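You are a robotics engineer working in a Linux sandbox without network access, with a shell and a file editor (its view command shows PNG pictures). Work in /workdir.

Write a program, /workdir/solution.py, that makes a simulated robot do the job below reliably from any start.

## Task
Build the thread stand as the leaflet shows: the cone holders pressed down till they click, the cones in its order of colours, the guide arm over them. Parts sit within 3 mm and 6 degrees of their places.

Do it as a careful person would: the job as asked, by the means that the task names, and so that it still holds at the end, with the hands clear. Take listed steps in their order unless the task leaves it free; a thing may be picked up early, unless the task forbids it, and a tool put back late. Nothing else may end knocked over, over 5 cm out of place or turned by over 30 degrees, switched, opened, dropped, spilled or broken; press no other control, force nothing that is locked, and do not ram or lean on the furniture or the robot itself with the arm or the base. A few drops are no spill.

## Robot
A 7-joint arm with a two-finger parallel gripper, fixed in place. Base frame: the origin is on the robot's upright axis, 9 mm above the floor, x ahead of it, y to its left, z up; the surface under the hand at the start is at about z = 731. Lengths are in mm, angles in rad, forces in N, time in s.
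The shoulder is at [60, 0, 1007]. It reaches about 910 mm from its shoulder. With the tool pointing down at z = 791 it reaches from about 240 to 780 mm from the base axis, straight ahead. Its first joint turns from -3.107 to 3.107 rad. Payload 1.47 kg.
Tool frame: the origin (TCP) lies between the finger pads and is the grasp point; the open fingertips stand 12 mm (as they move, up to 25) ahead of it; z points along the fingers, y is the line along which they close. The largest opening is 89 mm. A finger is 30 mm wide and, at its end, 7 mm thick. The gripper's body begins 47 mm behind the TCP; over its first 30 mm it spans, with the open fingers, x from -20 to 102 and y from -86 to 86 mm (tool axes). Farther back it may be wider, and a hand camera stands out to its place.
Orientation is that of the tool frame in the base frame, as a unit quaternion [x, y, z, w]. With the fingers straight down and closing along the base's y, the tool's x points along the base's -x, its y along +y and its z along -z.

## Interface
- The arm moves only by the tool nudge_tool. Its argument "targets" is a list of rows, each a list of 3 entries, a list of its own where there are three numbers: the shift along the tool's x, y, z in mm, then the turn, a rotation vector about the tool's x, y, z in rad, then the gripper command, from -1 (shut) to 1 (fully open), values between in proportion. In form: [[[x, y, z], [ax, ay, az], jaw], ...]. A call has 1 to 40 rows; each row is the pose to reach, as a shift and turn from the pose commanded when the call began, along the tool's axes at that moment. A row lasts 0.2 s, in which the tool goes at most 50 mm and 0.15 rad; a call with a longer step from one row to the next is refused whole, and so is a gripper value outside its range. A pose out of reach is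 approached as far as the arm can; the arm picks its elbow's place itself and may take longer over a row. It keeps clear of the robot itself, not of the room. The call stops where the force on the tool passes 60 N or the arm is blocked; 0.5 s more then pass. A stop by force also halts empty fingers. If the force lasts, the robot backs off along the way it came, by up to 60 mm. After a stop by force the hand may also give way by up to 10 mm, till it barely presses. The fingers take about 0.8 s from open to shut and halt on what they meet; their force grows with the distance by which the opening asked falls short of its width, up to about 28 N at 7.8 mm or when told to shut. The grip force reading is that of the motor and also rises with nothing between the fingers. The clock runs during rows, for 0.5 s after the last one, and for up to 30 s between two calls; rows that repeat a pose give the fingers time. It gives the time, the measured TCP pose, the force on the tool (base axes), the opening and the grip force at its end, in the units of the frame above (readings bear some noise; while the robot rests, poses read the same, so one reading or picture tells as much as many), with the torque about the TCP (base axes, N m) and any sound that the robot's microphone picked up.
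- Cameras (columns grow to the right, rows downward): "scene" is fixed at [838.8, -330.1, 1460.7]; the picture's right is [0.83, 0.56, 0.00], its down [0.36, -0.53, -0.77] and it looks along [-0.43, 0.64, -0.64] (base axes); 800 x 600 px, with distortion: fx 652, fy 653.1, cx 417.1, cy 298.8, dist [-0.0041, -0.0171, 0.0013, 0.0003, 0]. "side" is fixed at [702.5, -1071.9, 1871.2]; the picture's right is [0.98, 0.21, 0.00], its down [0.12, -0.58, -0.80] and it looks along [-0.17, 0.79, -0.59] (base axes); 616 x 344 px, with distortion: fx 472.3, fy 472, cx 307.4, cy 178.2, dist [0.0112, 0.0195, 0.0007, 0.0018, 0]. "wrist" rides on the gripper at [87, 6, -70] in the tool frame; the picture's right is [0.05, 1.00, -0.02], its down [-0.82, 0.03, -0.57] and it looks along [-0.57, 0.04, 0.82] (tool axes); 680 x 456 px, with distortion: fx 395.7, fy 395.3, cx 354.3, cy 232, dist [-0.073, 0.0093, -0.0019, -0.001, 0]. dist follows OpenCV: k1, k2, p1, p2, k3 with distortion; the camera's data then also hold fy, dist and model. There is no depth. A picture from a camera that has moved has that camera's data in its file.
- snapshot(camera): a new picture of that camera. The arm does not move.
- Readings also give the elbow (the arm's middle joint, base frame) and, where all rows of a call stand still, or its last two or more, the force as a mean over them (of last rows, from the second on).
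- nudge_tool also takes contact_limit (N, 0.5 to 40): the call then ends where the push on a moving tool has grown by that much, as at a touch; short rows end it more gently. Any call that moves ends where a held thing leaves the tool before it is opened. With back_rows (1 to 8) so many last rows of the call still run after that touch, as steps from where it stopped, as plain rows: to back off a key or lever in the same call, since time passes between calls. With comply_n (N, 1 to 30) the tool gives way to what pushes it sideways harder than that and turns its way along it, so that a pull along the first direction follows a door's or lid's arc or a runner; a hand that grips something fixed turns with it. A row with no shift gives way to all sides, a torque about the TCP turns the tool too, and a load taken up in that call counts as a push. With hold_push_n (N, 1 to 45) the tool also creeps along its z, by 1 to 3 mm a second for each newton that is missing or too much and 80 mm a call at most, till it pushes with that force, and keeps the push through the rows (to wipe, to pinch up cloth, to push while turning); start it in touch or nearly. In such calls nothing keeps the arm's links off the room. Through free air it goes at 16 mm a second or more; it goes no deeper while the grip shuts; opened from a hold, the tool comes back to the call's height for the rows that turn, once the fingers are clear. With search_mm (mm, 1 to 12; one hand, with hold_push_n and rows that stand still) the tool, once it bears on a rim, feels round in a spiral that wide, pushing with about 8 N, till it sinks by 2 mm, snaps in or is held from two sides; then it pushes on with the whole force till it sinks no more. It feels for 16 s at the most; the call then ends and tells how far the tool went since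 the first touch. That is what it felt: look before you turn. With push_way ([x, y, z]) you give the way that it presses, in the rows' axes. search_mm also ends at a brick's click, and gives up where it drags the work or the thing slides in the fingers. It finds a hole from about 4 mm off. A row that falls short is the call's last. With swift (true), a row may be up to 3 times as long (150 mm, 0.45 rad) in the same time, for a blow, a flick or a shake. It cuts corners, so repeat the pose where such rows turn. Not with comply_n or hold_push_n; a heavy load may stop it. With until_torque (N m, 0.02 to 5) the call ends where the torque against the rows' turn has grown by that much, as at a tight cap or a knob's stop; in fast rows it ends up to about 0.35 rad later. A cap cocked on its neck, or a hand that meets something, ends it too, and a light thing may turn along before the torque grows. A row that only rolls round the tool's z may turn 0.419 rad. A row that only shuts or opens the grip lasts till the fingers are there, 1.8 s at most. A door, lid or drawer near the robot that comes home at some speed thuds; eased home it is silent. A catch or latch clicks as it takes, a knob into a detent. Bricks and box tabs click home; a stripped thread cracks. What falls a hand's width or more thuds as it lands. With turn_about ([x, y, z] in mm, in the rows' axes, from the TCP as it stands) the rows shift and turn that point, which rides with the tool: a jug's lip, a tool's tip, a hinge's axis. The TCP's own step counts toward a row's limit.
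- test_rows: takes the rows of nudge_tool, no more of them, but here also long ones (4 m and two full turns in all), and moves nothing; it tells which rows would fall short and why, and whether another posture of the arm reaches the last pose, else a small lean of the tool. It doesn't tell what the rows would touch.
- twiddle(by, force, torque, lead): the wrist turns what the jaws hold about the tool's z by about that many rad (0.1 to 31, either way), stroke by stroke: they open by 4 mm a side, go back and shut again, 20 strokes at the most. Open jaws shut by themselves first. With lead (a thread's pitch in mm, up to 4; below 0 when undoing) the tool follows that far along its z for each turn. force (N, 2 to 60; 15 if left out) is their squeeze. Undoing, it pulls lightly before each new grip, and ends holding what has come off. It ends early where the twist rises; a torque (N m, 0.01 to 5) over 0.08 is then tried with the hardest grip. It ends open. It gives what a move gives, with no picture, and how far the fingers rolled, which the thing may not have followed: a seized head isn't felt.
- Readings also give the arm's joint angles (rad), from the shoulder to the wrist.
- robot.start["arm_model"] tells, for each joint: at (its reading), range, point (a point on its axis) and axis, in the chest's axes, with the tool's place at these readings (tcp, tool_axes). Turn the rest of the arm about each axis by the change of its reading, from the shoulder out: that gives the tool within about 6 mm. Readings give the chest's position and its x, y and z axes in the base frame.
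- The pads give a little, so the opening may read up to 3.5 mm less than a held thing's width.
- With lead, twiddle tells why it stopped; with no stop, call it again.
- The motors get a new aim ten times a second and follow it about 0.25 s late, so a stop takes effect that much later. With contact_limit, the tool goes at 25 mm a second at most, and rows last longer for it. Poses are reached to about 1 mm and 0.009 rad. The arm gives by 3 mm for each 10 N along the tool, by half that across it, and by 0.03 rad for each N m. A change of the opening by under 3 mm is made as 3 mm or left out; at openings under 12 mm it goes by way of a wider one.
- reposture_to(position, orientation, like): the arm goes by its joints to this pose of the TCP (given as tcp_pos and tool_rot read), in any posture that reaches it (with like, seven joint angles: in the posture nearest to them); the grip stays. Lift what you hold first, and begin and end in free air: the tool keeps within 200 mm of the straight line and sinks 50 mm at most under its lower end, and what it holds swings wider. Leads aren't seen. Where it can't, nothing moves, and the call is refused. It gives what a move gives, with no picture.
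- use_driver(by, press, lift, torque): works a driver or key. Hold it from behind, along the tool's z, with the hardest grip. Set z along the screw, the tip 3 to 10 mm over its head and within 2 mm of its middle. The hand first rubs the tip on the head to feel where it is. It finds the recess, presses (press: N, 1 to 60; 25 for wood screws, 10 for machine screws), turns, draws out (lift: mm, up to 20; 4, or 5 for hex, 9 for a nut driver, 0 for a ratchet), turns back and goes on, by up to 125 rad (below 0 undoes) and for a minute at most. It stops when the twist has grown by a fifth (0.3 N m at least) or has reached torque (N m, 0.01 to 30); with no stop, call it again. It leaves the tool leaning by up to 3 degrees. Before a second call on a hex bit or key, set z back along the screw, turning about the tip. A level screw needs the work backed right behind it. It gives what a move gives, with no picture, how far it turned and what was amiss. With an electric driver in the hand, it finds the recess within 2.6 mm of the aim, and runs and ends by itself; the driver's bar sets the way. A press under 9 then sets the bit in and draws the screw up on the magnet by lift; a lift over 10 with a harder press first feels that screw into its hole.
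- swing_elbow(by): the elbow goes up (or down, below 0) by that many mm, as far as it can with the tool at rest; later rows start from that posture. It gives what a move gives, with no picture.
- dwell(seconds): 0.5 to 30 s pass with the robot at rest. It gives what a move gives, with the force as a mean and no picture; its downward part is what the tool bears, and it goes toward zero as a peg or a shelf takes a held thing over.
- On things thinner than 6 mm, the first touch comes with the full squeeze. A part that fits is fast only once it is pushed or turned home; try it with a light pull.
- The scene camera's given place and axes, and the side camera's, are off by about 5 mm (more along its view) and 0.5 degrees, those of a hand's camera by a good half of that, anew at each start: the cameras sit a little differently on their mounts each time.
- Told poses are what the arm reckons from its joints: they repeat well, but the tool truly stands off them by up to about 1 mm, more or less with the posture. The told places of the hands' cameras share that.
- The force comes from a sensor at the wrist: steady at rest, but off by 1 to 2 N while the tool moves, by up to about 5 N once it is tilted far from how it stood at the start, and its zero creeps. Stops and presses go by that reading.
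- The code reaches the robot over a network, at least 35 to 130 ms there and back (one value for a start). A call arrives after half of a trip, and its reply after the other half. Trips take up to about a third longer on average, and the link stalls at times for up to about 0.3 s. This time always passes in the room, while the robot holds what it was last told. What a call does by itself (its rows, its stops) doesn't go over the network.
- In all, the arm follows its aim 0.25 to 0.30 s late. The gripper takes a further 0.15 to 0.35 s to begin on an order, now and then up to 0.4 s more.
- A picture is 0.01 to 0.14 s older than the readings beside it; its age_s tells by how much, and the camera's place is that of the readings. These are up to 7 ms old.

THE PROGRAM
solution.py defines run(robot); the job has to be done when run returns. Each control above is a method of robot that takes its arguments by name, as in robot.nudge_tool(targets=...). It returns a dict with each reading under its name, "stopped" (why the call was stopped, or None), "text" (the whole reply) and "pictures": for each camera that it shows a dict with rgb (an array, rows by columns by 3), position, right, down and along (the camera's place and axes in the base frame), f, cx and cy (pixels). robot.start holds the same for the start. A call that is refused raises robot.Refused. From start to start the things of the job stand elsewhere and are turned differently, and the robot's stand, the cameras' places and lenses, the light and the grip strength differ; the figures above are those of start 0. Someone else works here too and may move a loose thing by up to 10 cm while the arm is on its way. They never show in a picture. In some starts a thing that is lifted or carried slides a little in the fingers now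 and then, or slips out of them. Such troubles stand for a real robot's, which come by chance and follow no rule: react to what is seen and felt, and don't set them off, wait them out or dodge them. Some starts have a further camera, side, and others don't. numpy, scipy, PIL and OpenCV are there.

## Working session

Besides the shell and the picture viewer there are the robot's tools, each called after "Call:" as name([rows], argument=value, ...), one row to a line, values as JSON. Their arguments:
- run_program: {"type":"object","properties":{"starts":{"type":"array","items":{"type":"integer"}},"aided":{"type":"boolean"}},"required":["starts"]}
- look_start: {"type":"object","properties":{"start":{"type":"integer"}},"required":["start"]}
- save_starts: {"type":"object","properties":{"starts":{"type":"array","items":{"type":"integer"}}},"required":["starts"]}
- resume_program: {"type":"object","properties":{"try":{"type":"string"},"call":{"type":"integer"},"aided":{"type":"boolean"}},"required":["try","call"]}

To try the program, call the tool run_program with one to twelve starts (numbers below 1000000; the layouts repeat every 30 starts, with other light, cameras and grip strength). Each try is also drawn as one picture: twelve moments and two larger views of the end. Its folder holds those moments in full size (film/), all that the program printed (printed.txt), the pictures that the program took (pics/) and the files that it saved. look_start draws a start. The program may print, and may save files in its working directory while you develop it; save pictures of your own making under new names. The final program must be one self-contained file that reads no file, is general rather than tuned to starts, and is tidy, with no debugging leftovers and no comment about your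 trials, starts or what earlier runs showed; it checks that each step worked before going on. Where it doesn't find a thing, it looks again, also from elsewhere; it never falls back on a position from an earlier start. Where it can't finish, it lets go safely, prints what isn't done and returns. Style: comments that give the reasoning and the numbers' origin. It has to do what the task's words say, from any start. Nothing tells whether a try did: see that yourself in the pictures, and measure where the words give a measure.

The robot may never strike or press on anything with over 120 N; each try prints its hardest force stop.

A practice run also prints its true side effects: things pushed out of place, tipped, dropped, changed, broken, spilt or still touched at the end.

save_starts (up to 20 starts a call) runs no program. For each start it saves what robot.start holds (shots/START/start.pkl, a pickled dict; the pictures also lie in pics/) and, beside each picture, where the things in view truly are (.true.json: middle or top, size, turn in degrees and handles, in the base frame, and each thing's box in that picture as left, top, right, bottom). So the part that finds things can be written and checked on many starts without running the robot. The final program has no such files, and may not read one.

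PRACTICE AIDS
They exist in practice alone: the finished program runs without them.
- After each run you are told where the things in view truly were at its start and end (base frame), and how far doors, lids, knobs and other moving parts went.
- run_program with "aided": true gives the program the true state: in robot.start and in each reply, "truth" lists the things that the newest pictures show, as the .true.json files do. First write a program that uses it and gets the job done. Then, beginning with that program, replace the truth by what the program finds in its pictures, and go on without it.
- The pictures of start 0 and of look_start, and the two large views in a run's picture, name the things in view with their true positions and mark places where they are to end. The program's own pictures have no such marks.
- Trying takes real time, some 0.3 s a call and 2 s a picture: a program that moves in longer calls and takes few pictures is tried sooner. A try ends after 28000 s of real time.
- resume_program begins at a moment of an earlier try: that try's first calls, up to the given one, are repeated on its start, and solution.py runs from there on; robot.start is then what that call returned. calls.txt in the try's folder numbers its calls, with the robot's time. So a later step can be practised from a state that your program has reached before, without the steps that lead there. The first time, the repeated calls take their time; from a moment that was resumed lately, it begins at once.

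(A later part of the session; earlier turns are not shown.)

```bash
cd /workdir && cat src/50_bench.py
```

```text
# ---------------------------------------------------------------- what stands where on the bench

def yaws_of(kind):
    return np.arange(0, SYMMETRY.get(kind, 0.01), np.pi / 24)


def find_top(views, middle):
    """The outline of the bench top, as far as the pictures show it."""
    x, y = np.meshgrid(span(900, 5), span(900, 5))
    points = middle + np.dstack([x, y, 0 * x])
    votes, looks = np.zeros((2,) + x.shape)
    for view in views:
        pixels = view.project(points)
        free = 1 - cv2.dilate(fingers(view.tool, view.opening).silhouette(view), np.ones((9, 9)))
        looks += sample(free, pixels)
        votes += sample(free * view.paint["bench"].astype(np.float32), pixels)
    # Opening removes the patches of floor that have a like tint.
    mask = cv2.morphologyEx((votes > 0.85 * looks).astype(np.uint8), cv2.MORPH_OPEN, np.ones((5, 5)))
    _, labels, stats, _ = cv2.connectedComponentsWithStats(mask)
    # The things on it may cut the top in pieces.
    areas = stats[1:, cv2.CC_STAT_AREA]
    top = np.isin(labels, 1 + np.flatnonzero(areas > 0.2 * areas.max()))
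    return cv2.convexHull(points[top][:, :2].astype(np.float32))


def within(outline, point):
    """How far the point lies inside the outline."""
    return cv2.pointPolygonTest(outline, (float(point[0]), float(point[1])), True)


def find_base(views, rough_z, wanted):
    """The base, which also gives the bench's height and the set's size; None if not seen."""
    found = [(score, body, view) for view in views for scale in (0.95, 1.02, 1.09, 1.16)
             for score, body in spot(view, Body("base", Pose([0, 0, rough_z]), scale),
                                     yaws_of("base"), wanted)]
    if not found:
        return None
    # The best picture is one that shows all of it, near its middle.
    _, base, view = max(found, key=lambda f: f[0] - norm(f[2].project(f[1].middle())
                                                         - f[2].centre) / 1500)
    # The silhouette fits both ways round; the edges of pins and socket tell which is right.
    trials = [refine(trial, [view], [8, 8, 0, 0, 0, 0.1, 0.05], reaches=(6, 4, 3, 2))
              for half in (0, np.pi)
              for trial in scan(base, [view], [about_z(half + a) for a in span(0.09, 0.03)],
                                lattice(span(8, 2), span(8, 2), [0]), pivot=base.middle(),
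                                blur=2.5, keep=2)]
    base = max(trials, key=lambda b: support(b, [view]))
    # One picture can't tell near and small from far and large; the others can.
    eye = view.camera.p
    trials = [Body("base", Pose(eye + k * (base.pose.p - eye), base.pose.R), k * base.scale)
              for k in 1 + span(0.07, 0.005)]
    base = max(trials, key=lambda b: support(b, views))
    base = refine(base, views, [8, 8, 8, 0, 0, 0.05, 0.03])
    return base if support(base, views) > 0.3 else None


def track(body, view, others=(), shift=4.0, spin=0.0):
    """The body fitted afresh, as it stands on the bench within this shift and turn."""
    grid, others = span(shift, min(1.5, shift / 3)), in_the_way(body, [view], others)
    turns = [about_z(a) for a in span(spin, 0.02)]
    trials = scan(body, [view], turns, lattice(grid, grid, [0]), others, body.middle(), keep=3)
    slack = [2, 2, 0, 0, 0, 0.02 * (body.kind in SYMMETRY or spin > 0), 0]
    trials = [refine(b, [view], slack, others) for b in (body, *trials)]
    # A shadow's edge may fit as well as the part's; of like fits the nearer is the likelier.
    return max(trials, key=lambda b: support(b, [view], others)
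               - 0.08 * norm(b.middle() - body.middle()) / shift)


def colour_share(body, view, others=()):
    """How much of the body's visible silhouette has its paint; None if little of it shows."""
    if view.inside(view.project(body.corners())).mean() < 0.4:
        return None
    whole = body.silhouette(view) > 0
    shown = whole & (fingers(view.tool, view.opening).silhouette(view) == 0)
    for other in others:
        if other.hides(body.corners(), view.camera.p, -1.0).any():
            shown &= other.silhouette(view) == 0
    if shown.sum() <= 0.4 * whole.sum():
        return None
    return view.paint[PAINT[body.kind]][shown].mean(dtype=float)


def calibrate(base, views, mount):
    """Fit the base and the camera's mount together to pictures from several sides."""
    for depths, shift in ((span(24, 8), 16), (span(4, 4), 6)):
        # Each picture is first fitted alone, which tells its edges apart in spite of the mount.
        guides = []
        for view in views:
            sight = unit(base.middle() - view.camera.p)
            trials = [track(base.moved(base.pose.shifted(depth * sight)), view, (), shift, 0.02)
                      for depth in depths]
            guides.append(best_of([refine(b, [view], [6, 6, 6, 0.01, 0.01, 0.02, 0])
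                                   for b in trials], [view]))
        # The task gives the mount's error as about 3 mm and 0.3 degrees.
        slack = [10, 10, 10, 0, 0, 0.05, 0.03] + [3] * 3 + [0.005] * 3
        base = refine(base, views, slack, reaches=(2, 3, 2, 2), mount=mount, guides=guides)
    return base


def gather(views, model, wanted, others=()):
    """The places where several pictures agree on such a part: [(score, body)], the best first."""
    groups = []
    for score, body in sorted((hit for view in views
                               for hit in spot(view, model, yaws_of(model.kind), wanted, others)),
                              key=lambda hit: -hit[0]):
        group = next((g for g in groups if norm(g[1].middle() - body.middle()) < 20), None)
        if group is None:
            groups.append([[score], body])
        else:
            group[0].append(score)
    return sorted(((scores[0] + 0.1 * sum(s - 0.6 for s in scores[1:3] if s > 0.6), body)
                   for scores, body in groups), key=lambda hit: -hit[0])


def find_leaflet(views, near, yaw, coarse=True):
    """The leaflet, sought round this place and yaw as a page brighter than all beside it."""
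    # Closing takes the print off the page.
    lights = [cv2.morphologyEx(np.log(cv2.GaussianBlur(v.rgb[..., 0].astype(np.float32), (0, 0), 1.5)
                                      + 6), cv2.MORPH_CLOSE, np.ones((15, 15))) for v in views]
    half = PAGE_WIDTH / 2
    border = Shape().frame(-half, half, 0, PAGE_HEIGHT, 0, 9).edges
    inward = np.cross(UP, border[:, 3:])
    for reach, step, spin in [(260, 20, 0.8)] * coarse + [(30, 5, 0.15)]:
        places = near + lattice(span(reach, step), span(reach, step), [0])
        yaws = yaw + span(spin, step / 200)
        score, seen = np.zeros((2, len(yaws), len(places)))
        for i, (view, light) in itertools.product(range(len(yaws)), zip(views, lights)):
            R = about_z(yaws[i]) @ turn([PAGE_SLOPE, 0, 0])
            on, off = (view.project((border[:, :3] + side * step * inward) @ R.T + places[:, None])
                       for side in (0.8, -0.8))
            valid = view.inside(on) & view.inside(off)
            score[i] += (valid * np.tanh((sample(light, on) - sample(light, off)) / 0.2)).sum(1)
            seen[i] += valid.sum(1)
        score /= seen + 20
        i, j = np.unravel_index(score.argmax(), score.shape)
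        yaw, near = yaws[i], places[j]
    if score.max() < 0.3:
        return None
    return Body("leaflet", Pose(near, about_z(yaw) @ turn([PAGE_SLOPE, 0, 0])))


def read_leaflet(view, leaflet):
    """The cones' colours in step 5, from left to right with the socket behind; None if unclear."""
    # Step 5 is the first panel of the page's second row; these are its cones' middles, in mm.
    cones = np.array([[-178.0, 149, 0], [-155, 146, 0], [-132, 142, 0]])

    def colours(places, half):
        patch = lattice(span(half, half / 3), span(1.5 * half, half / 3), [0])
        pixels = view.project(leaflet.world(places[..., None, :] + patch))
        return np.median(sample(view.rgb, pixels), axis=-2)

    # Each of the inks is darker than the paper in one channel, which shows where they truly are.
    inks = colours(cones + lattice(span(9, 1.5), span(9, 1.5), [0])[:, None], 4)
    inks = inks[inks.min(axis=2).max(axis=1).argmin()] / np.maximum(colours(cones[1], 40), 1)
    navy = inks[:, 0].argmin()
    rust, gold = sorted({0, 1, 2} - {navy}, key=lambda i: inks[i, 1] / max(inks[i, 0], 0.01))
    warmth = inks[:, 0] - inks[:, 2]
    LOG("INKS", inks.ravel())
    if warmth[navy] > 0.06 or min(warmth[[rust, gold]]) < 0.12 or inks[gold, 1] < inks[rust, 1] + 0.07:
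        return None
    return [{gold: "gold", rust: "rust", navy: "navy"}[i] for i in range(3)]


def find_standing_mast(views, model, reach, others):
    """The mast upright within this reach of the model, on a plate or on the bench."""
    shifts = lattice(span(reach, 2), span(reach, 2), [0])
    for other in others:
        if other.kind in ("rest", "base"):
            plate = other.scale * (REST_FLOOR if other.kind == "rest" else PLATE_TOP)
            shifts[other.distance(model.pose.p + shifts + 3 * UP) < 0, 2] = plate
        else:
            shifts = shifts[other.distance(model.pose.p + shifts + 40 * UP) > 0]
    views = [v for v in views if v.inside(v.project(model.middle()))]
    if not views:
        return None
    # It mirrors the bench, so only its edges show it.
    trials = scan(model, views, [about_z(a) for a in span(0.65, 0.26)], shifts, keep=6)
    mast = best_of([refine(b, views, [2, 2, 0, 0, 0, 0.2, 0], others) for b in trials], views, others)
    LOG("STANDING", mast.pose.p, mast.pose.p - model.pose.p, np.degrees(mast.pose.yaw), support(mast, views, others))
    return mast


def swung_to_foot(mast, view):
    """The held mast, swung till its foot ends where the socket's dark hole begins to show."""
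    across, steps = view.tool.R[:, 1], span(8, 0.25)
    points = mast.pose.p + lattice(MAST_HALF * mast.scale + steps, span(4, 1)) @ [np.cross(UP, across),
                                                                           across]
    light = sample(view.tone, view.project(points)).reshape(len(steps), -1).mean(axis=1)
    fall = light[:-6] - light[6:]
    LOG("FOOT", steps[3:-3][fall.argmax()], fall.max())
    if fall.max() < 0.6:
        return mast
    arm = mast.pose.p - grip_point(mast)
    R = turn(steps[3:-3][fall.argmax()] / norm(arm) * across)
    return mast.moved(Pose(grip_point(mast) + R @ arm, R @ mast.pose.R))


def swung_by_taper(mast, view):
    """The mast that is held crosswise, swung till its sides taper as the picture shows."""
    point, across, square = grip_point(mast), view.tool.R[:, 1], (-MAST_HALF, MAST_HALF) * 2
    bar = Body("mast", Pose(point, mast.pose.R), mast.scale, Shape().box(*square, -110, 80, 100))
    seen = refine(bar, [view], [4, 1, 0, 0.01, 0.25, 0.02, 0], reaches=(8, 5, 3, 2, 2),
                  axes=np.column_stack([np.cross(across, UP), across, UP]))
    swing = turn_of(seen.pose.R @ bar.pose.R.T) @ across
    LOG("TAPER", np.degrees(swing), seen.pose.p - point, support(seen, [view]))
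    # This is good to 2 degrees, and the fingers mostly keep it better than that.
    R = turn(swing * across * (abs(swing) > 0.05))
    return mast.moved(Pose(point + R @ (mast.pose.p - point), R @ mast.pose.R))


def track_top(view, mast, others):
    """The mast in its socket, which lets it lean by a degree."""
    turns = [turn([a, b, 0]) for a, b in lattice(span(0.03, 0.005), span(0.03, 0.005))]
    others = in_the_way(mast, [view], others)
    trials = scan(mast, [view], turns, np.zeros((1, 3)), others, keep=8)
    return best_of([refine(b, [view], [0.5, 0.5, 0.5, 0.02, 0.02, 0.05, 0], others) for b in trials],
                   [view], others)


def ways_of_lying(model):
    """How a part that fell may come to rest: upright, on its side, or upside down."""
    # The taper tips a lying cone or holder by 6 degrees. Upside down, the guide arm rests on its
    # cap and on its bar, which makes 22 degrees.
    tilts = {"cushion": [0, np.pi / 2], "dish": [0, np.pi / 2], "rest": [0],
             "guide": [0, np.pi - 0.39]}.get(model.kind, [0, np.pi / 2 + 0.1, np.pi])
    ways = [laid(model.moved(Pose(R=turn([tilt, 0, 0]))), model.pose.p[2]) for tilt in tilts]
    return ways + [turned_over(ways[0])] * (model.kind == "dish")


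def turned_over(dish):
    """The dish in the same place with its other face up."""
    pose = dish.pose @ Pose(HEIGHT["dish"] * dish.scale * UP, turn([np.pi, 0, 0]))
    return Body("dish", pose, dish.scale, SHAPES["upturned dish" if pose.tilt > 1.6 else "dish"])


def laid(body, z):
    """The body moved up or down till its lowest point is at this height."""
    return body.moved(body.pose.shifted((z - body.corners()[:, 2].min()) * UP))


def fit_level(body, views, others):
    """The body fitted to the edges as it lies, by shifting and turning it on the bench."""
    spin = 0.15 * (body.kind in SYMMETRY or np.sin(body.pose.tilt) > 0.1)
    trials = scan(body, views, [about_z(a) for a in span(spin, 0.05)],
                  lattice(span(10, 2), span(10, 2), [0]), others, body.middle(), keep=3)
    return best_of([refine(b, views, [4, 4, 0, 0, 0, spin, 0], others) for b in trials],
                   views, others)


def fit_propped(body, views, others):
    """The body fitted where it rests on other things: tilted, and nearer to the first camera."""
    sight = unit(views[0].camera.p - body.middle())
    shifts = lattice(span(9, 3), span(9, 3), np.arange(0, 45, 4)) @ [[1, 0, 0], [0, 1, 0], sight]
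    axes = body.pose.R if body.kind not in SYMMETRY else np.eye(3)
    turns = [turn(axes @ [a, b, 0]) for a, b in lattice(span(0.72, 0.18), span(0.72, 0.18))]
    if np.sin(body.pose.tilt) > 0.7:    # its colour hardly tells a lying part's two ends apart
        turns += [about_z(np.pi) @ R for R in turns]
    trials = scan(body, views, turns, shifts, (), body.middle(), blur=2.0, keep=6)
    return best_of([refine(b, views, [4, 4, 4, 0.15, 0.15, 0.15, 0], others) for b in trials],
                   views, others)


def at_rest(body, floor, others):
    """Whether the body could lie like this: in nothing, and on the bench or against something."""
    skin = body.world(np.vstack(body.shape.skin))
    heights = skin[:, 2] - floor
    gap = min(min(o.distance(skin).min(), body.distance(o.world(np.vstack(o.shape.skin))).min())
              for o in others)
    middle = body.middle()
    twin = any(o.kind == body.kind and norm(o.middle() - middle) < 7 for o in others)
    borne = heights.min() < 2 and norm(np.ptp(skin[heights < 2], axis=0)) > 8
    return heights.min() > -2.5 and gap > -4 and not twin and (gap < 5 or borne)


def find_anew(views, model, wanted, others):
    """A part that was moved or fell, however it lies; None if the pictures don't show it."""
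    floor, hits = model.pose.p[2], []
    # It may lie on top of anything, so only what could pass for it is left out of the search.
    alike = [o for o in others if PAINT.get(o.kind, "white") == PAINT[model.kind]]
    for lying, view in itertools.product(ways_of_lying(model), views):
        yaws = yaws_of("guide" if np.sin(lying.pose.tilt) > 0.1 else model.kind)
        hits += [(score, body, view) for score, body in spot(view, lying, yaws, wanted, alike)[:3]]
    hits.sort(key=lambda hit: -hit[0])
    best, merit = None, 0.43
    # Lying level is the likelier, so a propped fit has to be clearly the better one.
    for fit, count, handicap in ((fit_level, 10, 0.0), (fit_propped, 5, 0.06)):
        for _, body, view in hits[:count] if merit < 0.72 else ():
            showing = [view] + [v for v in views
                                if v is not view and v.inside(v.project(body.middle()))]
            near = in_the_way(body, showing, others)
            body = fit(body, showing, near)
            LOG("   anew", fit.__name__, _, body.middle(), body.pose.tilt, support(body, showing, near), at_rest(body, floor, others))
            # An upright dish shows all the edges of an upturned one, and its inner rim too.
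            score = (support(body, showing, near) - handicap
                     - 0.2 * (body.shape is SHAPES["upturned dish"]))
            if score > merit and at_rest(body, floor, others):
                best, merit = body, score
    return best


def long_edges(view, wanted, floor, others):
    """The picture's longest straight edges on the bench, as the lines of sight to their ends."""
    grey = np.clip(15 * view.tone.mean(axis=2), 0, 255).astype(np.uint8)
    known = np.zeros_like(grey)
    for body in (fingers(view.tool, view.opening), *others):
        mask = body.silhouette(view)
        inner = cv2.erode(mask, np.ones((9, 9))) * (body.kind == "base")
        known |= cv2.dilate(mask, np.ones((7, 7))) - inner
    lines = cv2.HoughLinesP(cv2.Canny(grey, 12, 30) * (1 - known), 1, np.pi / 360, 35,
                            minLineLength=45, maxLineGap=4)
    ends = sorted(np.reshape([] if lines is None else lines, (-1, 2, 2)),
                  key=lambda pair: -norm(pair[1] - pair[0]))
    return [rays for rays in map(view.rays, ends)
            if wanted(view.hit(rays, floor).mean(axis=0))][:14]


def find_fallen_mast(views, model, wanted, others):
    """The mast as it lies or leans, sought along long straight edges; None if there is none."""
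    floor, half, length = model.pose.p[2], MAST_HALF * model.scale, HEIGHT["mast"] * model.scale
    trials = []
    for view in views:
        for rays in long_edges(view, wanted, floor, others):
            # The edge's ends may be at any heights, as long as one end of the mast is down.
            heights = 2 * half + np.arange(0, 170, 3.0)
            a, b = (view.hit(rays[[i]], floor + lattice(heights, heights)[:, [i]]) for i in (0, 1))
            way, spare = unit(b - a), length - norm(b - a)
            lowest = np.minimum(a[:, 2], b[:, 2]) - spare * np.abs(way[:, 2]) - floor
            points = a[:, None] + np.linspace(0, 1, 16)[:, None] * (b - a)[:, None]
            score = 100.0 * ((lowest < 35) & (spare > -10))
            for other in views:
                pixels = other.project(points)
                score += edge_likeness(other, pixels, unit(pixels[:, -1:] - pixels[:, :1]), 1.5)
            for i in {0, score.argmax()}:
                side = unit(np.cross(UP, way[i]))
                R = np.column_stack([side, np.cross(way[i], side), way[i]])
                mast = Body("mast", Pose((a[i] + b[i] - length * way[i]) / 2, R), model.scale,
                            SHAPES["fallen mast"])
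                shifts = lattice(span(2 * half, half / 3), [-half], span(abs(spare[i]) / 2 + 9, 3))
                trials += scan(mast, views, [np.eye(3)], shifts @ R.T, keep=1)
    trials.sort(key=lambda mast: -support(mast, views))
    trials = [refine(mast, views, [4, 4, 3, 0.02, 0.02, 0.03, 0], others) for mast in trials[:10]]
    trials = [mast for mast in trials if at_rest(mast, floor, others)]
    [LOG("   fallen", m.middle(), m.pose.tilt, support(m, views, others)) for m in trials[:4]]
    return best_of(trials, views, others) if trials else None
```

```bash
cd /workdir && cat src/60_scene.py src/70_plan.py
```

```text
class Scene:
    """What is known of the bench: the stand, the loose parts, and the part in the hand."""

    def __init__(self, top, base):
        self.top, self.base, self.leaflet = top, base, None
        # The top's tint fades towards its corners, so parts are sought in the rectangle round it.
        self.bounds = cv2.boxPoints(cv2.minAreaRect(top))
        self.loose = []
        self.built = []      # posed in the stand's frame
        self.held = None     # posed in the tool's frame

    @property
    def floor(self):
        return self.base.pose.p[2]

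    def model(self, kind):
        return Body(kind, Pose([0, 0, self.floor]), self.base.scale)

    def bodies(self, *but):
        built = [b.moved(self.base.pose @ b.pose) for b in self.built if b not in but]
        return [b for b in (self.base, self.leaflet, *self.loose, *built) if b and b not in but]

    def obstacles(self, *but):
        return np.vstack([b.world(np.vstack(b.shape.skin)) for b in self.bodies(*but)])

    def on_bench(self, point):
        return within(self.bounds, point) > -10

    def of_kind(self, kind):
        return [b for b in self.loose if b.kind == kind]

    def lacking(self, kind):
        return COUNT[kind] - sum(b.kind == kind for b in (*self.loose, *self.built, self.held) if b)

    def replace(self, old, new):
        self.loose[self.loose.index(old)] = new
        return new

    def stands(self, part):
        """Whether the part stands upright, on the bench or, the mast, in its rest."""
        return part.pose.tilt < 0.06 and part.pose.p[2] < self.floor + 2 + 10 * (part.kind == "mast")

    def add_mast(self, views, dropped_at=None, allowance=0.0):
        """Find the mast: standing by its rest, or, given where it was last, anywhere. The wider
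        the search, the better other edges fit by chance, and the more support a find needs."""
        model, others = self.model("mast"), self.bodies()
        places = [(need, rest.pose, reach) for rest in self.of_kind("rest")
                  for need, reach in ((0.35, 44), (0.5, 130))]
        finds = []
        if dropped_at is not None:
            places.append((0.5, Pose(dropped_at).at_height(self.floor), 90))
            # The bench's own edge is long and straight too.
            finds.append((0.55, find_fallen_mast(views, model, lambda p: within(self.bounds, p) > 25,
                                                 others)))
        finds += [(need, find_standing_mast(views, model.moved(at), reach, others))
                  for need, at, reach in places]
        margin, mast = max(((support(m, views, others) - need, m) for need, m in finds if m),
                           key=lambda find: find[0], default=(-1, None))
        if margin + allowance > 0:
            top = mast.world(HEIGHT["mast"] * UP)
            # It fell on its foot and toppled away from there.
            if not self.stands(mast) and norm(top - dropped_at) < norm(mast.pose.p - dropped_at):
                mast = mast.moved(Pose(top, mast.pose.R @ turn([np.pi, 0, 0])))
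            self.loose.append(mast)

    def take_stock(self, views, calibrated):
        """Find the upright parts by their colour and, once the camera is calibrated, confirm them
        by their edges. Of two kinds with one paint the larger comes first."""
        self.loose = []
        for kind in ("gold", "rust", "guide", "rest", "navy", "cushion", "dish", "holder"):
            for score, part in gather(views, self.model(kind), self.on_bench, self.bodies())[:8]:
                if not self.lacking(kind):
                    break
                if calibrated:
                    showing = [v for v in views if v.inside(v.project(part.middle()))]
                    others = in_the_way(part, showing, self.bodies())
                    part = fit_level(part, showing, others)
                    LOG("MEASURE", kind, part.middle(), score, support(part, showing, others))
                    score = (score + 2 * support(part, showing, others)) / 3
                if score > 0.47:
                    self.loose.append(part)
            if kind == "rest":
                self.add_mast(views, allowance=0.0 if calibrated else 0.1)

    def forget_gone(self, views):
        """Forget the parts whose place these pictures show to be empty, and give them."""
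        gone = []
        for part in self.loose:
            shares = [colour_share(part, view, self.bodies(part))
                      for view in views if part.kind in PAINT]
            if any(s is not None and s < 0.6 for s in shares): LOG("   share", part.kind, shares)
            if max((s for s in shares if s is not None), default=1) < 0.2:
                gone.append(part)
        if any(b.kind == "rest" for b in gone):
            gone += filter(self.stands, self.of_kind("mast"))
        self.loose = [b for b in self.loose if b not in gone]
        return gone

    def sight(self, part, view, shift):
        """Measure the part afresh near its known place; forget it if it is no longer there."""
        others = in_the_way(part, [view], self.bodies(part))
        if self.stands(part):
            seen = track(part, view, others, shift, 0.12 * (part.kind in SYMMETRY))
        else:
            seen = refine(track(part, view, others, shift, 0.12), [view],
                          [2, 2, 1, 0.03, 0.03, 0.05, 0], others)
        share = colour_share(seen, view, others) if part.kind in PAINT else None
        LOG("SIGHT", part.kind, seen.pose.p, seen.pose.p - part.pose.p, "yaw", np.degrees(seen.pose.yaw), "tilt", seen.pose.tilt, "sup", support(seen, [view], others), "col", share); REC(view, seen)
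        # From close by, a millimetre's error in height already changes its apparent size.
        fit = support(refine(seen, [view], [1, 1, 0, 0, 0, 0, 0.02], others), [view], others)
        if part.kind == "dish" and abs(seen.pose.R[2, 2]) > 0.7:
            over = turned_over(seen)
            # An upright dish shows all the edges of an upturned one, and its inner rim too.
            if support(over, [view], others) > max(fit + (0.2 if over.pose.tilt > 1.6 else -0.2), 0.5):
                self.replace(part, over)
                raise Trouble("from close by it shows its other face")
        if fit < 0.35 or share is not None and share < 0.2:
            self.loose.remove(part)
            raise Trouble(f"the picture doesn't show the {NAME[part.kind]} as it was thought to lie")
        return self.replace(part, seen)

    def sight_held(self, view):
        """Measure how the part sits in the fingers, where it may have slid and swung."""
        body, across = self.held.moved(view.tool @ self.held.pose), view.tool.R[:, 1]
        axes, swings = np.column_stack([np.cross(across, UP), across, UP]), span(0.36, 0.06)
        if body.kind == "cushion":
            body.shape = squashed(SHAPES["cushion"], view.opening / grip_width(body))
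        if body.shape is SHAPES["fallen mast"]:
            return self.hold(swung_by_taper(body, view), view.tool)
        hangs = body.kind == "mast"
        if hangs:
            swings = [0]        # its sides show no swing; its foot does
        turns, trials = [turn(a * across) for a in swings], []
        for sideways, loose in (([0], 0.3), (span(12, 1.5), 3)):
            shifts = lattice(sideways, [0], span(15, 1.5)) @ axes.T
            slack = [loose, 1, 3, 0.003 + swings[-1] / 20, swings[-1] / 4, 0.02 * (body.kind in SYMMETRY), 0]
            trials += [refine(b, [view], slack, axes=axes, reaches=(8, 5, 3, 2)) for b in
                       [body] + scan(body, [view], turns, shifts, (), grip_point(body), 2.0, 3)]

        def merit(trial):
            """Few edges show between the fingers, and a wrong pose may fit them. So a fit has to
            be the better, the more it differs from a plain slide downwards."""
            sideways, _, up = (grip_point(trial) - grip_point(body)) @ axes
            swing = norm(turn_of(trial.pose.R @ body.pose.R.T))
            odd = 0.05 * abs(sideways) + max(0.05 * up, -(0.03 if hangs else 0.01) * up) + 1.5 * swing
            shown = min(1, len(trial.edges_in(view)) / (0.85 * len(body.edges_in(view)) + 1))
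            return shown * support(trial, [view]) - min(odd, 0.25)

        seen = max(trials, key=merit)
        if hangs:
            seen = swung_to_foot(seen, view)
        pose = view.tool.inverse() @ seen.pose; LOG("HELD", pose.p, (grip_point(seen) - grip_point(body)) @ axes * -1, np.degrees(turn_of(pose.R @ self.held.pose.R.T)), support(seen, [view]), support(trials[0], [view])); REC(view, seen)
        share = colour_share(seen, view) if body.kind == "cushion" else None
        if support(seen, [view]) < 0.4 and not hangs or share is not None and share < 0.4:
            raise Trouble("the picture doesn't show it sitting in the fingers as it was taken")
        return self.hold(seen, view.tool)

    def hold(self, part, tool):
        self.held = part.moved(tool.inverse() @ part.pose)
        return part

    def stand(self):
        """The base with what is on its pins, as one body."""
        shape = SHAPES["base"]
        for part in self.built[:12]:
            shape = shape.joined(part.shape, part.pose.p / part.scale)
        return Body("base", self.base.pose, self.base.scale, shape)

    def sight_stand(self, view, *in_front):
        """Measure the stand afresh, and the mast's lean in it. False if it isn't where it was."""
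        others = [*in_front, *self.bodies(self.base, *self.built[:12])]
        if len(self.base.edges_in(view, others)) < 60 or view.tool.R[2, 2] > -0.5:
            return True         # a hand that leans far sees too little of it to measure
        stand = track(self.stand(), view, others, 4.5, 0.02)
        if support(stand, [view], others) < 0.5:
            shoved = track(self.stand(), view, others, 18, 0.06)
            stand = unless_beaten(stand, shoved, [view], others)
        LOG("BASE", stand.pose.p - self.base.pose.p, np.degrees(stand.pose.yaw - self.base.pose.yaw), support(stand, [view], others)); REC(view, stand)
        if support(stand, [view], others) < 0.35:
            return False
        self.base = self.base.moved(stand.pose)
        for mast in self.built[12:13]:
            seen = refine(mast.moved(stand.pose @ mast.pose), [view], [0, 0, 0, 0.004, 0.004, 0, 0],
                          [*in_front, *self.bodies(mast)], reaches=(8, 5, 3, 2))
            LOG("MAST top", stand.own(seen.world([0, 0, 241])), support(seen, [view], in_front)); REC(view, seen)
            mast.pose = stand.pose.inverse() @ seen.pose
        return True

    def find_stand(self, views):
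        """Find the stand again, should someone have moved it."""
        views = [v for v in views if v.inside(v.project(self.base.corners())).mean() > 0.5]
        if views and support(self.stand(), views) < 0.5:
            trials = scan(self.base, views, [about_z(a) for a in span(0.6, 0.05)],
                          lattice(span(110, 5), span(110, 5), [0]), blur=4.0, keep=2)
            trials = [fit_level(self.stand().moved(b.pose), views, ()) for b in trials]
            old = self.base.pose.p  # LOG
            self.base = self.base.moved(unless_beaten(self.stand(), best_of(trials, views), views).pose)
            LOG("STAND MOVED", self.base.pose.p - old)

    def seat(self, kind, slot):
        """The pose that the part is to end in; slot counts the pins from -1 to 1."""
        if kind == "guide":
            mast = next(b for b in self.built if b.kind == "mast")
            place = mast.world([0, 0, HEIGHT["mast"] - CAP_DEPTH])
        else:
            place = self.base.scale * np.array([slot * PIN_PITCH, SOCKET_Y * (kind == "mast"),
                                                SEAT[kind]])
        return self.base.pose @ Pose(place)

    def stroke(self, kind):
        """How far the part slides from where it first meets its pin or hole to its seat."""
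        mouth = SOCKET_TOP if kind == "mast" else PIN_TOP
        return self.base.scale * (CAP_DEPTH if kind == "guide" else mouth - SEAT[kind])

    def height_over_seat(self, kind, slot, view):
        """How far above its seat the picture shows the part; None if it isn't on its way there."""
        part = Body(kind, self.seat(kind, slot), self.base.scale)
        # What it encloses or rests on does not hide it, but a dish's rim hides a cushion's foot.
        others = in_the_way(part, [view], self.bodies())
        heights = np.arange(-4, self.stroke(kind), 1.0)
        shifts, slack = np.outer(heights, UP), [0.4, 0.4, 3, 0.015, 0.015, 0, 0]
        if kind in SYMMETRY:
            # The play in socket and cap lets the mast lean by a degree and the arm droop by three.
            shifts, slack = lattice(span(6, 1.5), span(6, 1.5), heights), [2, 2, 3, .04, .04, .04, 0]
        trials = scan(part, [view], [np.eye(3)], shifts, others)
        seen = best_of([refine(b, [view], slack, others) for b in trials + [part]], [view], others)
        share = colour_share(seen, view) if kind in PAINT else None
        LOG("PLACED", kind, seen.pose.p - part.pose.p, np.degrees(seen.pose.tilt), support(seen, [view], others), share); REC(view, seen)
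        # With their greater freedom, mast and arm find more edges by chance.
        least = 0.62 if kind in SYMMETRY else 0.35
        if support(seen, [view], others) < least or share is not None and share < 0.3:
            return None
        return seen.pose.p[2] - part.pose.p[2]

    def add_built(self, kind, slot, view):
        part = Body(kind, self.seat(kind, slot), self.base.scale)
        if kind == "mast":
            part = track_top(view, part, self.bodies())
            LOG("MAST first", self.base.own(part.world([0, 0, 241])), support(part, [view])); REC(view, part)
        self.built.append(part.moved(self.base.pose.inverse() @ part.pose))


# ---------------------------------------------------------------- planning

# For each part: the height at which it is held, its width there, and how far below that point
# the fingers reach. Tall parts are held above their centre of mass, so that they hang straight.
GRIP = {"dish": (5.2, 57.4, 4.0), "cushion": (4.8, 49.8, 3.3), "holder": (25.0, 34.6, 9.0),
        "guide": (19.0, 23.0, 11.0), "mast": (220.0, 12.8, 16.0),
        **dict.fromkeys(CONES, (72.0, 44.7, 12.0))}
# Leaning outwards gives the reach for far parts; past -0.55 the camera would touch the bench.
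LEANS = (0.0, 0.15, -0.15, 0.3, -0.3, 0.45, -0.45, -0.55, 0.6, 0.75, 0.9, 1.0, 1.1)
AWKWARD = 20.0      # the cost of a pose that may turn the wrist over; more than any lean's
Grasp = collections.namedtuple("Grasp", "cost tool opening")
OVER_ALL = 135.0    # 20 mm above the tallest cones, wherever someone may have put them


def grip_point(part):
    # A fallen mast is taken nearer its middle, or its weight would swing it in the fingers.
    return part.world([0, 0, 155 if part.shape is SHAPES["fallen mast"] else GRIP[part.kind][0]])


def grip_width(part):
    return GRIP[part.kind][1] * part.scale


def spins_of(kind):
    """The turns about its own axis that leave a part as it was."""
    return [about_z(a) for a in np.arange(0, 6.28, SYMMETRY.get(kind, np.pi / 12))]


class Planner:
    """Chooses grasps, ways of setting down and routes that the arm can reach and has room for."""

    def __init__(self, arm, scene):
        self.arm, self.scene = arm, scene

    def lowest(self, tool):
        """The height of the lowest point of the hand and of what it holds."""
        bodies, held = [self.arm.hand(tool, 30)], self.scene.held
        if held:
            bodies.append(held.moved(tool @ held.pose))
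        return min(b.corners()[:, 2].min() for b in bodies)

    def raised(self, tool, height):
        """The pose lifted till its lowest point is this high over the bench, within reach."""
        tool = tool.shifted(max(0, self.scene.floor + height - self.lowest(tool)) * UP)
        while self.arm.posture(tool)[0] < 5 and self.arm.radius(tool.p) > 300:
            tool = tool.shifted(-5 * level(self.arm.azimuth(tool.p)))
        return tool

    def route(self, goal, least_height, step):
        """Up, round and down, at the lowest height at which the way is clear by 30 mm."""
        arm, scene, points = self.arm, self.scene, self.scene.obstacles()

        def room(tool):
            return arm.room(tool, arm.opening if scene.held else WIDE_OPEN, points, scene.floor,
                            scene.held)

        routes, enough = [], min(30, max(room(goal) - 2, 15))
        # A load is carried round the mast rather than high over it.
        middle = (arm.radius(arm.aim.p) + arm.radius(goal.p)) / 2
        detours = [d for d in (60, 120, 180) if scene.held and middle - d > 330
                   and norm((goal.p - arm.aim.p)[:2]) > d]
        for height, inward in itertools.product(np.arange(least_height, 380, 25), [0] + detours):
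            a, b = self.raised(arm.aim, height), self.raised(goal, height)
            across = [a] + [self.raised(tool, height) for tool in arm.arc(a, b, 0.9 * step, inward)]
            routes.append((min(map(room, across)), across + [goal]))
            if routes[-1][0] > enough:
                break
        LOG("ROUTE", height, inward, max(r[0] for r in routes))
        return max(routes, key=lambda route: route[0])[1]

    def headings(self, part):
        """The sides from which level fingers close on the part squarely."""
        if part.kind in SYMMETRY:
            normals = [side * axis for axis in part.pose.R.T[:2] for side in (1, -1)]
            most_level = min(abs(n[2]) for n in normals)
            return [bearing(n) + np.pi / 2 for n in normals if abs(n[2]) < most_level + 0.2]
        if np.sin(part.pose.tilt) > 0.1:
            return bearing(part.pose.R[:, 2]) + np.array([0, np.pi])
        return self.arm.azimuth(part.pose.p) + np.arange(24) * np.pi / 12

    def grasp_pose(self, part, heading, lean):
        """The tool's pose with the grip point well inside the pads' lowest corner."""
        point, R, side = grip_point(part), hand_axes(heading, lean), 1 if lean >= 0 else -1
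        depth = min(GRIP[part.kind][2] * part.scale, point[2] - self.scene.floor - 1.2)
        inset = min(15.0, 0.3 * max(depth, 1) / max(np.tan(abs(lean)), 1e-3))
        corner = point - depth * UP - side * inset * level(heading)
        return Pose(corner - R @ [-15.0 * side, 0, tip_ahead(grip_width(part))], R)

    def square_grasps(self, part):
        """(tool, opening) for all leans and all sides that meet the part squarely."""
        for lean, heading in itertools.product(LEANS, self.headings(part)):
            yield self.grasp_pose(part, heading, lean), min(grip_width(part) + 18, WIDE_OPEN)

    def tight_grasps(self, part):
        """The same for a part that is hemmed in: with the fingers barely open and, if it lies,
        also askew, canted round its axis and elsewhere along it."""
        axis, point = part.pose.R[:, 2], grip_point(part)
        skin, variants = part.world(np.vstack(part.shape.skin)), [(0, 0, 0)]
        if abs(axis[2]) < 0.7 and HEIGHT[part.kind] > 35:
            variants = (lattice(span(1.5, 0.3), (0, 0.3, -0.3), [0]) if part.kind == "holder" else
                        lattice(span(0.6, 0.3), (0, 0.3, -0.3), (0, -25, 15, -50)))
        for lean, heading, (skew, cant, along) in itertools.product(
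                (0, 0.3, -0.3), self.headings(part), variants):
            tool, R = self.grasp_pose(part, heading + skew, lean), turn(cant * axis)
            tool = Pose(point + R @ (tool.p - point) + along * axis, R @ tool.R)
            x, y, z = tool.inverse()(skin).T
            opening = 2 * np.abs(y[(np.abs(x) < 18) & (z < 30)]).max(initial=0) + 7
            if opening < WIDE_OPEN:
                sunk = self.scene.floor + 1.2 - fingers(tool, opening).corners()[:, 2].min()
                yield tool.shifted(max(sunk, 0) * UP), opening

    @staticmethod
    def in_hand(part, tool):
        """The part in the tool's frame, once the fingers have centred and squared it."""
        R, across = tool.R.T @ part.pose.R, np.array([0.0, -1.0, 0.0])
        if part.kind == "guide" or abs(R[1, 2]) > 0.7:
            normal = max((side * axis for axis in R.T for side in (1, -1)), key=across.dot)
            R = shortest_turn(normal, across) @ R
        else:
            axis = unit(R[:, 2] * [1, 0, 1])
            R = np.column_stack([np.cross(across, axis), across, axis])
        point = tool.inverse()(grip_point(part)) * [1, 0, 1]
        return part.moved(Pose(point - grip_point(part.moved(Pose(R=R))), R))

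    def grasp(self, part, goals, *gone):
        """The best grasp from which the part can be put at one of the goals; its cost is infinite
        if there is none. The bodies in gone are no obstacles."""
        arm, points = self.arm, self.scene.obstacles(part, *gone)
        with_it = points
        if part.shape is SHAPES["fallen mast"]:     # its far ends may be in the hand's way
            skin = part.world(np.vstack(part.shape.skin))
            with_it = np.vstack([points, skin[norm(skin - grip_point(part)) > 70]])
        best, hemmed_in = Grasp(np.inf, None, None), True
        for ways in (self.square_grasps, self.tight_grasps):
            options = [Grasp(self.strain(tool), tool, opening) for tool, opening in ways(part)]
            for cost, tool, opening in sorted(options, key=lambda option: option.cost):
                if cost > best.cost:
                    break
                if not (arm.reaches(tool) and arm.reaches(tool.shifted(50 * UP))):
                    continue
                # What the part lies on is below the fingertips, and no obstacle.
                above = with_it[with_it[:, 2] > self.lowest(tool) - 0.5]
                room = arm.room(tool, opening, above, self.scene.floor)
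                hemmed_in &= room < 2 or cost > AWKWARD
                cost += 0.3 * max(0, 15 - room)
                setting = (room >= 2 and cost < best.cost
                           and self.setting(self.in_hand(part, tool), goals, points))
                if setting and cost + AWKWARD * arm.awkward(setting[0]) < best.cost:
                    best = Grasp(cost + AWKWARD * arm.awkward(setting[0]), tool, opening)
            if not hemmed_in:
                break
        return best

    def rake(self, part):
        """(tool, opening, shift) for drawing a hemmed-in part into the open, with the fingertips
        astride its top; None if there is no room even for that."""
        arm, scene, points = self.arm, self.scene, self.scene.obstacles(part)
        heights, opening = part.corners()[:, 2], 0.65 * grip_width(part)
        beside, shifts = points[points[:, 2] > heights.min() + 3], []
        for shift in (40 * level(a) for a in np.arange(16) * np.pi / 8):
            gaps = [part.distance(beside - t * shift).min() for t in np.linspace(0, 1, 6)]
            if min(gaps) > min(gaps[0], 0) - 1 and within(scene.top, part.middle() + shift) > 40:
                shifts.append((gaps[-1], shift))
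        tools = [self.grasp_pose(part, heading, lean).shifted(part.middle() - grip_point(part))
                 for lean in LEANS[:7] for heading in self.headings(part)]
        for _, shift in sorted(shifts, key=lambda pair: -pair[0]):
            for tool in sorted(tools, key=self.strain):
                # On a round part the tips come to rest an eighth of its width below its top.
                tool = tool.shifted((heights.max() - grip_width(part) / 8 - self.lowest(tool)) * UP)
                if all(arm.reaches(t) and arm.room(t, opening, beside, scene.floor) > 3
                       for t in (tool, tool.shifted(shift / 2), tool.shifted(shift))):
                    return tool, opening, shift
        return None

    def strain(self, tool):
        """A cost for leaning and rolling the hand."""
        lean, roll = np.arccos(np.clip(-tool.R[2, 2], -1, 1)), self.arm.coordinates(tool)[5]
        return 6 * lean + 0.5 * abs(roll) + AWKWARD * self.arm.awkward(tool)

    def setting(self, held, goals, points, spare=1.0):
        """(tool, drop) for the first goal that the held part can be put at. Flat parts may be let
        go some way up their pin, which is longer than the fingers."""
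        arm, opening = self.arm, grip_width(held) + 12
        pairs = [(goal @ held.pose.inverse(), goal) for goal in goals]
        pairs = [pair for pair in pairs if pair[0].R[2, 2] < 0.3 - 0.25 * spare]
        for tool, goal in sorted(pairs, key=lambda pair: arm.awkward(pair[0])):
            if all(arm.reaches(tool.shifted(z * UP), spare) for z in (0, 50 + 50 * spare)):
                on_edge = HEIGHT[held.kind] < 35 and goal.tilt > 1
                on_pin = HEIGHT[held.kind] < 20 and goal.p[2] > self.scene.floor + 12
                for drop in range(0, 19 if on_edge else 40 if on_pin else 1, 3):
                    room = arm.room(tool.shifted(drop * UP), opening, points, self.scene.floor)
                    if room > 4 * spare:
                        return tool, drop
        return None

    def seat_goals(self, kind, slot):
        """The part's seat in all its turns; first those with the fingers clear of its row."""
        seat = self.scene.seat(kind, slot)
        return [seat @ Pose(R=R) for R in sorted(spins_of(kind), key=lambda R: -R[0, 0])]

    def free_spots(self, part, count=5):
        """Roomy places on the bench, in easy reach and near the part."""
        arm, scene = self.arm, self.scene
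        spots = np.array([arm.place(r, arm.azimuth(scene.base.pose.p) + a, scene.floor)
                          for r, a in lattice(np.arange(380, 720, 30), span(1.3, 0.05))])
        free = cKDTree(scene.obstacles(part)[:, :2]).query(spots[:, :2])[0]
        free = np.minimum(free, [within(scene.top, spot) - 20 for spot in spots])
        need = norm((part.corners() - part.middle())[:, :2]).max() + 15
        merit = np.minimum(free, need + 70) - 0.1 * norm(spots - part.middle()) - 1e3 * (free < need)
        chosen = []
        for _ in range(count):
            chosen.append(spots[merit.argmax()])
            merit[norm(spots - chosen[-1]) < 100] -= 500
        return chosen

    def bench_goals(self, part, turns):
        """The part at the free spots, in each of these turns from the robot's point of view."""
        goals = []
        for spot, R in itertools.product(self.free_spots(part), turns):
            body = part.moved(Pose(R=about_z(self.arm.azimuth(spot)) @ R))
            goals.append(laid(body.moved(body.pose.shifted(spot - body.middle())), spot[2]).pose)
        return goals

    def stopovers(self, part, onward=None):
        """Goals on the bench for a part that can't go straight on to the onward goals, as
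        (cost of the detour, goals), the most useful first."""
        spins = sorted(spins_of("dish"), key=lambda R: -R[0, 0])
        if part.kind == "guide":
            spins = [R @ about_z(-np.pi / 2) for R in spins]
        if part.shape is not SHAPES["fallen mast"]:
            yield 12, self.bench_goals(part, spins)
        if part.kind in ("dish", "guide"):
            # Let go on its edge 18 degrees past upright, it falls right side up.
            sides = (0,) if part.kind == "guide" else (np.pi / 2, -np.pi / 2)
            yield 14, self.bench_goals(part, [R @ turn(1.25 * level(a))
                                              for R in spins for a in sides])
        elif part.kind != "cushion":
            # Lying the right way, with room behind it, it can be taken with a strong lean.
            flat = turn([0, -np.pi / 2 - 0.1 * (part.kind != "mast"), 0])
            lying = self.bench_goals(part, [R @ flat for R in spins_of("dish")[::2]])
            handy = (goal for goal in lying
                     if onward and self.grasp(part.moved(goal), onward, part).cost < AWKWARD)
            for cost, goals in ((14, itertools.islice(handy, 6)), (60, lying)):
                yield cost, [goal @ Pose(R=about_z(a)) for goal in goals for a in (0, np.pi)]
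        yield 120, self.bench_goals(part, [R @ part.pose.R for R in spins])
```

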